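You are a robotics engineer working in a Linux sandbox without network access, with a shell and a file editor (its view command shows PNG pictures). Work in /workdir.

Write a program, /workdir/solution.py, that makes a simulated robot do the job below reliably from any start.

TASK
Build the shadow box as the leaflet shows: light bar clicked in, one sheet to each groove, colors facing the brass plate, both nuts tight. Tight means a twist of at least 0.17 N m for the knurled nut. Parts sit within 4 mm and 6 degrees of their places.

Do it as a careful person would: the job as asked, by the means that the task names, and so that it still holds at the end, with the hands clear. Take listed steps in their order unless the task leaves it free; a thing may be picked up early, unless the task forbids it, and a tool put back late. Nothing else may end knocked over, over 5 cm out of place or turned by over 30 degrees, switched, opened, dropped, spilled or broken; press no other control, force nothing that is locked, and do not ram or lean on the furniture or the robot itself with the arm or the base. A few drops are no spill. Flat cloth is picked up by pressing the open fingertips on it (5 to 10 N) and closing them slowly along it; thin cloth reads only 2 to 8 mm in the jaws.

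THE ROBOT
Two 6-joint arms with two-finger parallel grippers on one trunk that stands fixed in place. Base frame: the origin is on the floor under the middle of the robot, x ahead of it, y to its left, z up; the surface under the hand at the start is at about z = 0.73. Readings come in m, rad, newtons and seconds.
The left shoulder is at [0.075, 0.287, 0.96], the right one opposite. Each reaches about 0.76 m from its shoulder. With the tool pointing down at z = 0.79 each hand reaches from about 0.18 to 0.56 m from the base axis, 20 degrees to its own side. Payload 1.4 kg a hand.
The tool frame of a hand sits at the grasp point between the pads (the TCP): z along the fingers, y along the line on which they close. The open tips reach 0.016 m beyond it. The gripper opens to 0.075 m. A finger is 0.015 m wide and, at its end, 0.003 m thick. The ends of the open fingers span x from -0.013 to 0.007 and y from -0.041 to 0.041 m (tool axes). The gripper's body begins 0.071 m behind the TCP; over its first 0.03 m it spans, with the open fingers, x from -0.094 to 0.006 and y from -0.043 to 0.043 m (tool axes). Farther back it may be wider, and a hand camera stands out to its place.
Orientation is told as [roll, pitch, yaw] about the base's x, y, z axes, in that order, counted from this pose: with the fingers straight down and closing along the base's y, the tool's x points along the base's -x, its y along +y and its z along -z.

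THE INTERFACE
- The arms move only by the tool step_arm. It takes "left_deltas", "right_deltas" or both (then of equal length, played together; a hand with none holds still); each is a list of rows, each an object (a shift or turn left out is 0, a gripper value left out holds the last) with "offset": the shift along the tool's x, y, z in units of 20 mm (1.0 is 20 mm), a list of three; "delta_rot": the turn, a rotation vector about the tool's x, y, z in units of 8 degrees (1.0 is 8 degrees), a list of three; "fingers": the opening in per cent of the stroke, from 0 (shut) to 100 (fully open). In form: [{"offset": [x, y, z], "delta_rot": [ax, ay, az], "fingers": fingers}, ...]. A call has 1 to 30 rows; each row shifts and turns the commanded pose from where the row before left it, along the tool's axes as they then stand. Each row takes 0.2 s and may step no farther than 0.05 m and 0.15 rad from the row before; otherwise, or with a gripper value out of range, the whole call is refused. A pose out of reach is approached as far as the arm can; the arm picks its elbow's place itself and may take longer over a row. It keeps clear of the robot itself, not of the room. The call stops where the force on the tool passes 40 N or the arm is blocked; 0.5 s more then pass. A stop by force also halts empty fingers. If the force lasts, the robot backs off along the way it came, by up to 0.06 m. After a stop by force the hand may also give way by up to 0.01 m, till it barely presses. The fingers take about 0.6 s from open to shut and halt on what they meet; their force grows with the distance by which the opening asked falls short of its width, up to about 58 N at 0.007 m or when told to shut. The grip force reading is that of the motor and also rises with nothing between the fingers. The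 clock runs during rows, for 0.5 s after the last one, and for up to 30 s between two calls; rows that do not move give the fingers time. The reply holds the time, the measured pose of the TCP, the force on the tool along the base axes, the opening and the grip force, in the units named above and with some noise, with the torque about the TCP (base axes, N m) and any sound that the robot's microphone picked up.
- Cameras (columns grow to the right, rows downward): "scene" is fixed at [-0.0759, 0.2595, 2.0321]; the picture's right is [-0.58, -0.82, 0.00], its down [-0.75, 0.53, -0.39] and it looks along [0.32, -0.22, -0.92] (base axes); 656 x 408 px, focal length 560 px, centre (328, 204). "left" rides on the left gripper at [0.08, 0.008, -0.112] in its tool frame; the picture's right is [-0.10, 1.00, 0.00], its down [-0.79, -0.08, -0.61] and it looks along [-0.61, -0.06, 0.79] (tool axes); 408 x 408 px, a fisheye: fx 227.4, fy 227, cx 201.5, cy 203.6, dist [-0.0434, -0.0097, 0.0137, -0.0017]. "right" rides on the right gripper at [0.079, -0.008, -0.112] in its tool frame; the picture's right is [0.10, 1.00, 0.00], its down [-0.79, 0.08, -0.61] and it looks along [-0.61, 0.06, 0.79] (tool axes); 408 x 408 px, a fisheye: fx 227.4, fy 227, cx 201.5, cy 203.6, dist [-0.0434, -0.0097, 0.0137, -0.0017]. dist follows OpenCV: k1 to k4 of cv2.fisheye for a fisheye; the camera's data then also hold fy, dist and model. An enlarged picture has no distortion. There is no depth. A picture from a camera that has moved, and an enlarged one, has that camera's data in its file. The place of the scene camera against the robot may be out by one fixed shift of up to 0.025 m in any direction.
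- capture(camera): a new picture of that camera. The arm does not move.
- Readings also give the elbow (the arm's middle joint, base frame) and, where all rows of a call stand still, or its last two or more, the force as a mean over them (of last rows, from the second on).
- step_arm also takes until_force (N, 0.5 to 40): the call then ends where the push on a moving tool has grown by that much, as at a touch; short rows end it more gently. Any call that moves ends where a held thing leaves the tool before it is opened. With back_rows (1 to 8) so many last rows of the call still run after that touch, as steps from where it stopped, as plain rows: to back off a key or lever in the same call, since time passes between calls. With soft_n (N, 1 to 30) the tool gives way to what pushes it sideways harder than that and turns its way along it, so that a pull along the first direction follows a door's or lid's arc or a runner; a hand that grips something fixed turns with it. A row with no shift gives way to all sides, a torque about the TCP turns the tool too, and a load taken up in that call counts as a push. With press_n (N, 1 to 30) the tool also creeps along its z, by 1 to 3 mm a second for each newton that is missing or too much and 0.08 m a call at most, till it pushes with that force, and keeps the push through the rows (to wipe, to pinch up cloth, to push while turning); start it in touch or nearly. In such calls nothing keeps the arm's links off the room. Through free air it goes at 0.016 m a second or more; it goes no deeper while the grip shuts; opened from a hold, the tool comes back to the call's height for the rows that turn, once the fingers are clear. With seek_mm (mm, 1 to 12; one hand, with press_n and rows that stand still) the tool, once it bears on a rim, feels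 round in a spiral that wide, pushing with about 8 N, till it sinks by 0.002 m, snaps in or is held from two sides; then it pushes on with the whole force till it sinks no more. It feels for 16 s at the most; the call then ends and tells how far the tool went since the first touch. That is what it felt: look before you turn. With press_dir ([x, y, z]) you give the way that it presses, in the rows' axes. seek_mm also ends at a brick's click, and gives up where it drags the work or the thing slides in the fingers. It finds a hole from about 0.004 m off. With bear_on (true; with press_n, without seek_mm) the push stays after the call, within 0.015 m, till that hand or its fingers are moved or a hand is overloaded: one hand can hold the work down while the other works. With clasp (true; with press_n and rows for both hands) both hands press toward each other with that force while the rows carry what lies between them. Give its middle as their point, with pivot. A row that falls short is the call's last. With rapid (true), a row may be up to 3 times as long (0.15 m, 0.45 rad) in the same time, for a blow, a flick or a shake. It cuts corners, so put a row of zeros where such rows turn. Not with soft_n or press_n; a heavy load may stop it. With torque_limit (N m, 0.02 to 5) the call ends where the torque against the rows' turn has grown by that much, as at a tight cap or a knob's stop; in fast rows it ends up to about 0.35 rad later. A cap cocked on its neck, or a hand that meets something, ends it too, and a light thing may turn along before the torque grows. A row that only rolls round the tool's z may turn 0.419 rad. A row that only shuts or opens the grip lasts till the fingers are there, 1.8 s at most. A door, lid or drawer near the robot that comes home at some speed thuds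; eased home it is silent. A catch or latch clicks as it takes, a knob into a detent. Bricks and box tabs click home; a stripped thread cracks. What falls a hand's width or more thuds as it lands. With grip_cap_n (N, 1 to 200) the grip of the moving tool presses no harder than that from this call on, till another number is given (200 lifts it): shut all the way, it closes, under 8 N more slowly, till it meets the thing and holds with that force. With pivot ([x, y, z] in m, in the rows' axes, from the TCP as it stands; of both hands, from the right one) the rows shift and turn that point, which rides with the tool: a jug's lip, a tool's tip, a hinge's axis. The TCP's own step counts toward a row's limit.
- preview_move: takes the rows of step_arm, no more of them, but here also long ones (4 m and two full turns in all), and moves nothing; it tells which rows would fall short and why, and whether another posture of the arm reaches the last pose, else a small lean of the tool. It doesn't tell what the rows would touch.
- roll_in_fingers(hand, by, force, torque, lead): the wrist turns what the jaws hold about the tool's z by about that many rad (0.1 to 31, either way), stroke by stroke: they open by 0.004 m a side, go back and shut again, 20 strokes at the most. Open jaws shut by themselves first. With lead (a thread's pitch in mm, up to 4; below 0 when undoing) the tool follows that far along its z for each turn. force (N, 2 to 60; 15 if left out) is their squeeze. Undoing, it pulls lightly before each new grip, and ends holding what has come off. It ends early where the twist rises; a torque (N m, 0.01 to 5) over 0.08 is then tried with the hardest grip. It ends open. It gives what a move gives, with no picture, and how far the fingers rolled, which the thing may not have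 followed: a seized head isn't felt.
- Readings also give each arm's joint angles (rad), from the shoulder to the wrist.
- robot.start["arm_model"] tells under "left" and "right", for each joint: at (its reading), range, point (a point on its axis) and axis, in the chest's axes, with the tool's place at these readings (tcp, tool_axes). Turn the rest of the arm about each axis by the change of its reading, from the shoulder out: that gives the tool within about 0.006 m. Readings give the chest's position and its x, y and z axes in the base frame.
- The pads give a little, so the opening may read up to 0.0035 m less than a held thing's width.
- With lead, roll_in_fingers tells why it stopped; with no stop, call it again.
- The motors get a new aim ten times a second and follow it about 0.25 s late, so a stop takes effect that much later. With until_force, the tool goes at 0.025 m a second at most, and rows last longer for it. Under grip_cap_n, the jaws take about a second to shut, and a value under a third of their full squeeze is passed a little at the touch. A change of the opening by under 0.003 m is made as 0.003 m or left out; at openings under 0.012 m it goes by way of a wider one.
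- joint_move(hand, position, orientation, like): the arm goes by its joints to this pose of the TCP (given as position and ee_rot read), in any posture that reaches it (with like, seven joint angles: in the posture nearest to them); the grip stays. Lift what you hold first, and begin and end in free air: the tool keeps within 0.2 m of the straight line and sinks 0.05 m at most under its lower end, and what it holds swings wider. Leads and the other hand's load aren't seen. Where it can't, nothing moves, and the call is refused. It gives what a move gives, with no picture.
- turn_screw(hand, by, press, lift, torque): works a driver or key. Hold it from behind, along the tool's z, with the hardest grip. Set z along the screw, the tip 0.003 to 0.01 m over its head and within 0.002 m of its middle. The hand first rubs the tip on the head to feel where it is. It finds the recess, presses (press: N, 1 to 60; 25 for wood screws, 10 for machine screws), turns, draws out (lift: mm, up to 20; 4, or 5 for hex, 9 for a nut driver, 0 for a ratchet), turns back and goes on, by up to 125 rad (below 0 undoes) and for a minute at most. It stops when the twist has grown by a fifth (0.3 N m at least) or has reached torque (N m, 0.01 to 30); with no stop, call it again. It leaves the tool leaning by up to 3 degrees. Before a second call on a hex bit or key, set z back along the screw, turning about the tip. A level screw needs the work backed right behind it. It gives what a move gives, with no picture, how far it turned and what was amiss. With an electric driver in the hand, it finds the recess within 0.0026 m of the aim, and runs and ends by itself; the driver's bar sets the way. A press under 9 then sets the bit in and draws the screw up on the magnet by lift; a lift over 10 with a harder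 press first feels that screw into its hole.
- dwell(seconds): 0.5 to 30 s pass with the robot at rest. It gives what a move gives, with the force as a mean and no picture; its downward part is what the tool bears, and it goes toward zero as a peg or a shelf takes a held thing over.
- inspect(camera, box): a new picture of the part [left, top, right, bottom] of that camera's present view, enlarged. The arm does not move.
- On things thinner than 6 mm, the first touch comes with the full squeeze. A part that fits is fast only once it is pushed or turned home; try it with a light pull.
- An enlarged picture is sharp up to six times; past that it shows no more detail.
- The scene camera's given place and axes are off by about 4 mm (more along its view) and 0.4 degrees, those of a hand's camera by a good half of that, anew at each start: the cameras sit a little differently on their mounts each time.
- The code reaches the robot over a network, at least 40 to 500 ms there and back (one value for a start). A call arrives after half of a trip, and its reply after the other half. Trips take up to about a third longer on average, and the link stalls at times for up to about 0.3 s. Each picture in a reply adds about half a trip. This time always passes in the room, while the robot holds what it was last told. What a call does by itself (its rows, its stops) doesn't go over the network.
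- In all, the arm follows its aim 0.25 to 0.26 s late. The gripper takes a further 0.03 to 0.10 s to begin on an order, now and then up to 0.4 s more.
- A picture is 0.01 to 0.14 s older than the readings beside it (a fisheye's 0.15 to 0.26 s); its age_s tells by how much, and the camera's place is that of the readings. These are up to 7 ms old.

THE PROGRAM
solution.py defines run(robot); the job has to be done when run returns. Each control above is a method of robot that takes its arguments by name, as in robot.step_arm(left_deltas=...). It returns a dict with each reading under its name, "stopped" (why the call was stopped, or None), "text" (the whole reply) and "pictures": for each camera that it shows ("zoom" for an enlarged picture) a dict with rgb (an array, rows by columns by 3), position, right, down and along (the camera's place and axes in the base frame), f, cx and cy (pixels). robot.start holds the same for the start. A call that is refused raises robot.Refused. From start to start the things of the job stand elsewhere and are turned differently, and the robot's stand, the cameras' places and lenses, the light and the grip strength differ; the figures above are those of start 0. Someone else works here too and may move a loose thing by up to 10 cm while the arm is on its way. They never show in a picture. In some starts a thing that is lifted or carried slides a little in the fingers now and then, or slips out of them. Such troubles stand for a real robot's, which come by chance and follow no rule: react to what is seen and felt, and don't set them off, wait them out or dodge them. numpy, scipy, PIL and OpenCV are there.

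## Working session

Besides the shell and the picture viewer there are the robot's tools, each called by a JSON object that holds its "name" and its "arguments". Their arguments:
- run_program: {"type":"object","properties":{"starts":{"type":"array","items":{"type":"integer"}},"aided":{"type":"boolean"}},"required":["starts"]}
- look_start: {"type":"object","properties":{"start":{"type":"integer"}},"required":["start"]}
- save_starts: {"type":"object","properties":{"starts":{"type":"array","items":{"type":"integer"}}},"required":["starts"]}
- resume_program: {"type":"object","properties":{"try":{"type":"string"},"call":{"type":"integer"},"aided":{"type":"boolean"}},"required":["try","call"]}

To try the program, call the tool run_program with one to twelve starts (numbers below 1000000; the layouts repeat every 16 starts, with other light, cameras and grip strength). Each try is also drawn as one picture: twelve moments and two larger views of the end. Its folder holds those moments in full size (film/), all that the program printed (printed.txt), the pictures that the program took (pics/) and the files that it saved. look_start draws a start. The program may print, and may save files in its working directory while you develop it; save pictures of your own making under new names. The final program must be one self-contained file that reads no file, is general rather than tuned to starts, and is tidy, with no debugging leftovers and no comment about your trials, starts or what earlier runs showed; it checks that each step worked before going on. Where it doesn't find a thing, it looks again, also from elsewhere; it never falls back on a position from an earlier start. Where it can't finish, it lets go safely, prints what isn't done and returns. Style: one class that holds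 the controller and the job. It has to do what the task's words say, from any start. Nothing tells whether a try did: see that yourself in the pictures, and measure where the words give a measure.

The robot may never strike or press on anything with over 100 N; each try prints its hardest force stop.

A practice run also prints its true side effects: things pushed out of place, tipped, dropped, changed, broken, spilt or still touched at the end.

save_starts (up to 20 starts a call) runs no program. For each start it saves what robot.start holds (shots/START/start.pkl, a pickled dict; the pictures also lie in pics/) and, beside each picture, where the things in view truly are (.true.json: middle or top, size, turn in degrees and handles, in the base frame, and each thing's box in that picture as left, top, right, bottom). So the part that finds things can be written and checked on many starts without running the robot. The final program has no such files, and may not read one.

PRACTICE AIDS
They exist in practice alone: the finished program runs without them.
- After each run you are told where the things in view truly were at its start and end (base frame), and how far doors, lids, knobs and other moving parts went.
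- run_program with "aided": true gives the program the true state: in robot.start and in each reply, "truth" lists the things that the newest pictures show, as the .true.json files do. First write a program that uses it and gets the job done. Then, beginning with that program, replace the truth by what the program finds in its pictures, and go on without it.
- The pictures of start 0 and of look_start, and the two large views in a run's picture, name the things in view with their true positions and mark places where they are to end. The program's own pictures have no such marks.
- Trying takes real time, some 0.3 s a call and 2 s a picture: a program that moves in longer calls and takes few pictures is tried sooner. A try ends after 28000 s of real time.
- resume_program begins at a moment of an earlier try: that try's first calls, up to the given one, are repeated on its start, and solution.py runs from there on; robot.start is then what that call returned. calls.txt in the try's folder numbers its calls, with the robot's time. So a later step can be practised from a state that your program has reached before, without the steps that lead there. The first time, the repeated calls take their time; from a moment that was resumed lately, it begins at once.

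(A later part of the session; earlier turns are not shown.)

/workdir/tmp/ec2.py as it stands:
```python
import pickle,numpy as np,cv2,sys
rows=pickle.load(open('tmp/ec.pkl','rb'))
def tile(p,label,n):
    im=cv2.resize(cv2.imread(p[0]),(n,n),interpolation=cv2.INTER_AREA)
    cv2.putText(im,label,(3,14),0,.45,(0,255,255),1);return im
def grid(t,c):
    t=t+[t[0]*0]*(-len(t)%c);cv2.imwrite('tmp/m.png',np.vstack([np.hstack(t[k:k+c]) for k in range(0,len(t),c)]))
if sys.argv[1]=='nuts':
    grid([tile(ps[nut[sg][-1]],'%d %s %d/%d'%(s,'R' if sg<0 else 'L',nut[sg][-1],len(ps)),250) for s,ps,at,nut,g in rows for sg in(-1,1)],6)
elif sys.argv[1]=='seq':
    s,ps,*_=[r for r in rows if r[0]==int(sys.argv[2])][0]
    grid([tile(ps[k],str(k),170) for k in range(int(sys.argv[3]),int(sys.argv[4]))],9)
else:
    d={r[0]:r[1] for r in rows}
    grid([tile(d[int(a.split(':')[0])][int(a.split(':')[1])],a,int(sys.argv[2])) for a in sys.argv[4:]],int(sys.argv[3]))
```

View /workdir/tmp/m_sheets.png

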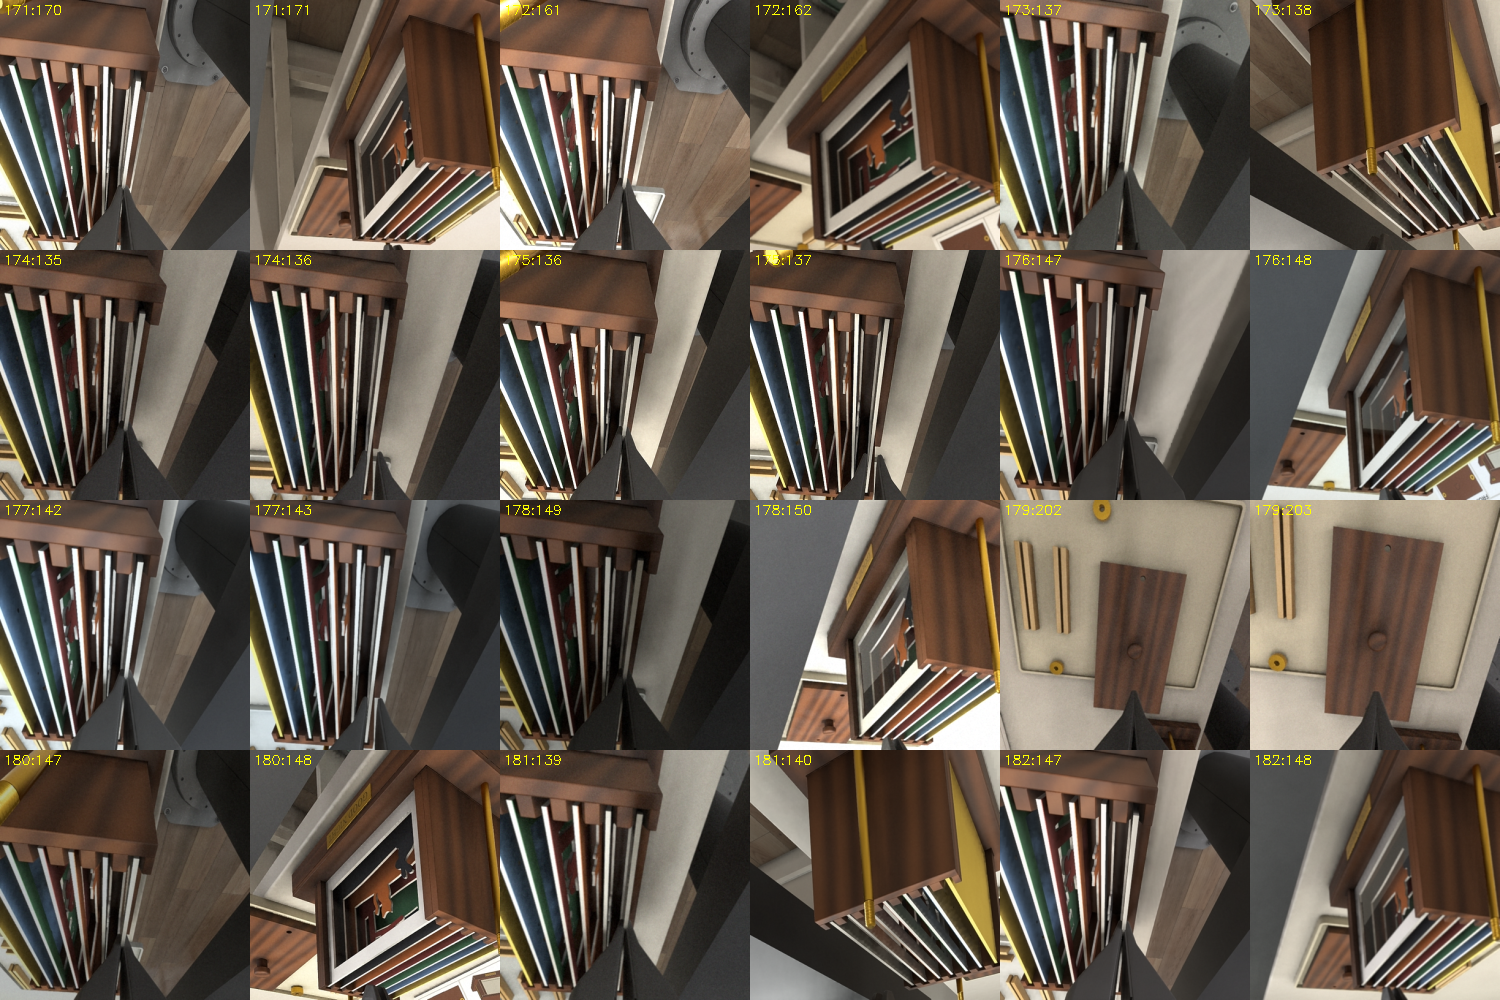

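View /workdir/tmp/m_182.png

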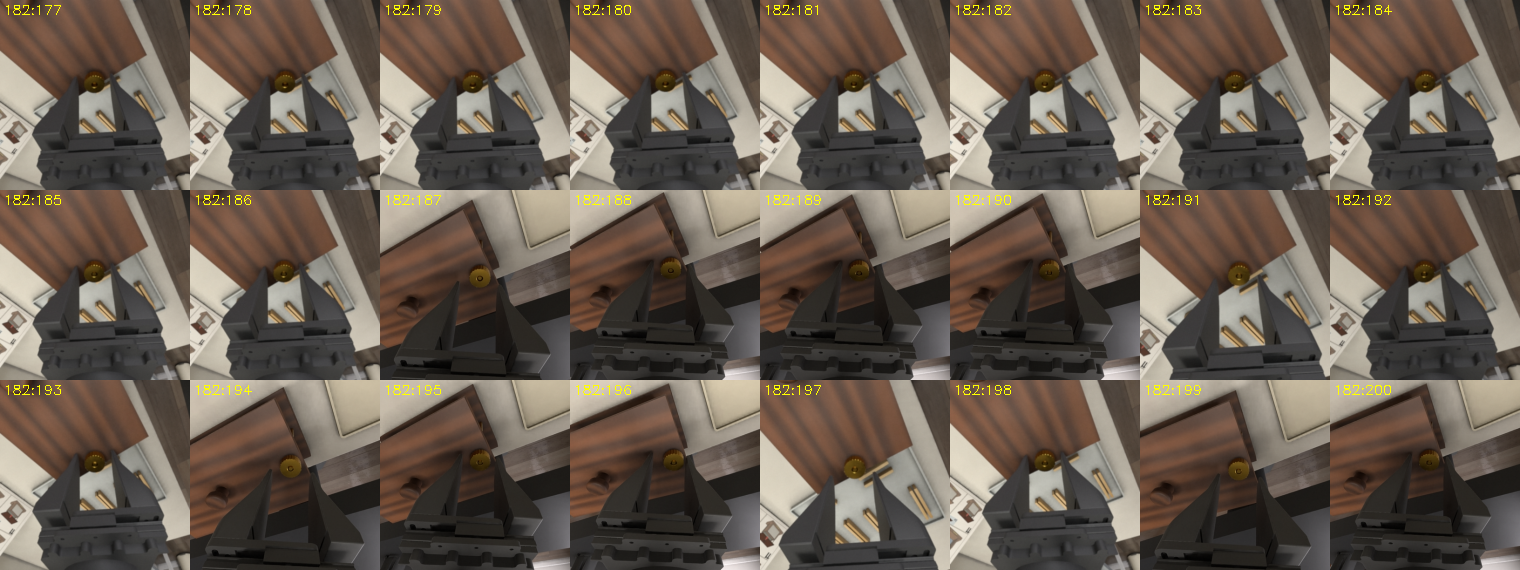

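```bash
cd /workdir && python3 tmp/ec2.py pick 215 7 179:{198..202} 179:205 179:211 179:{224..237} && cp tmp/m.png tmp/m_179.png; awk 'length>100' solution.py | wc -l; grep -nE "open\(|pickle|truth|import os|\.json|imwrite|start [0-9]+|TODO|debug" solution.py; grep -c "^class " solution.py; grep -n "print(" solution.py
```

```text
0
2
2201:                print(f"Setback: {setback}.")
2223:            print("Not done: " + ", ".join(title for title, _ in steps) + ".")
2225:            print("The shadow box is built.")
```

View /workdir/tmp/m_179.png

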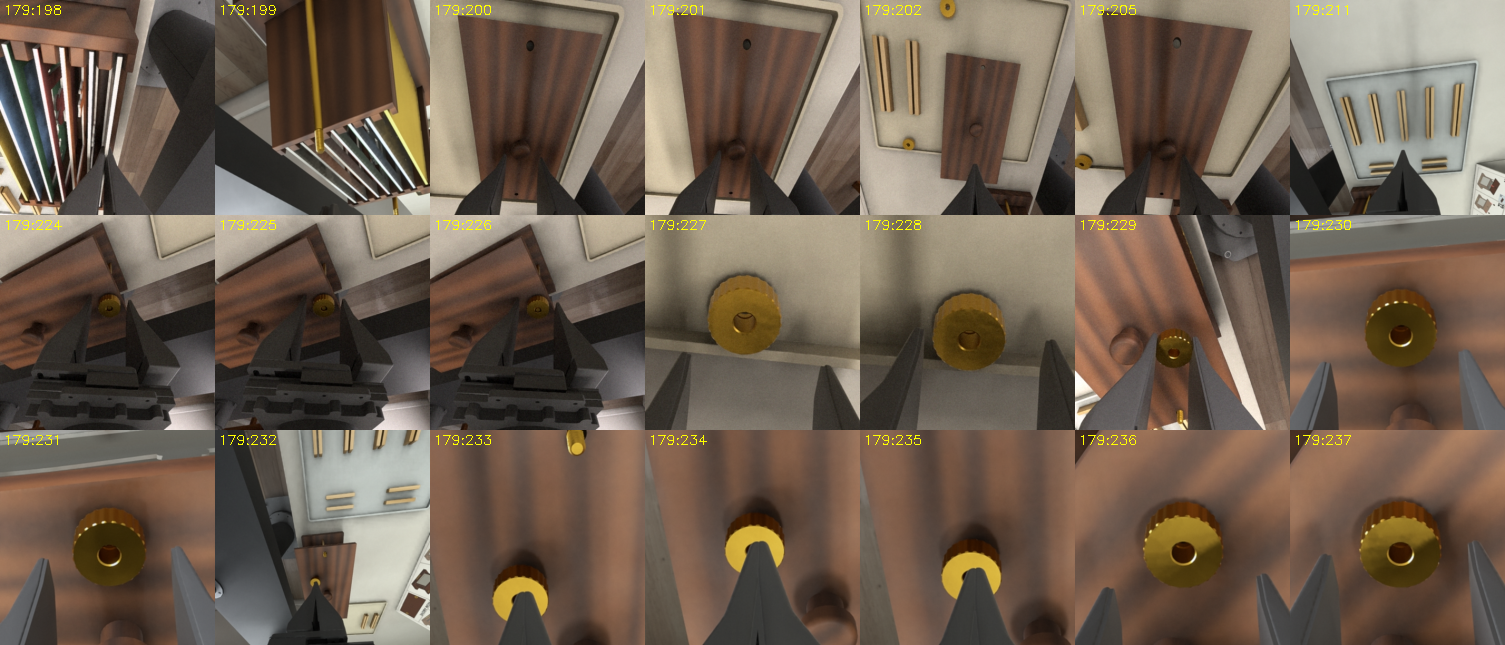

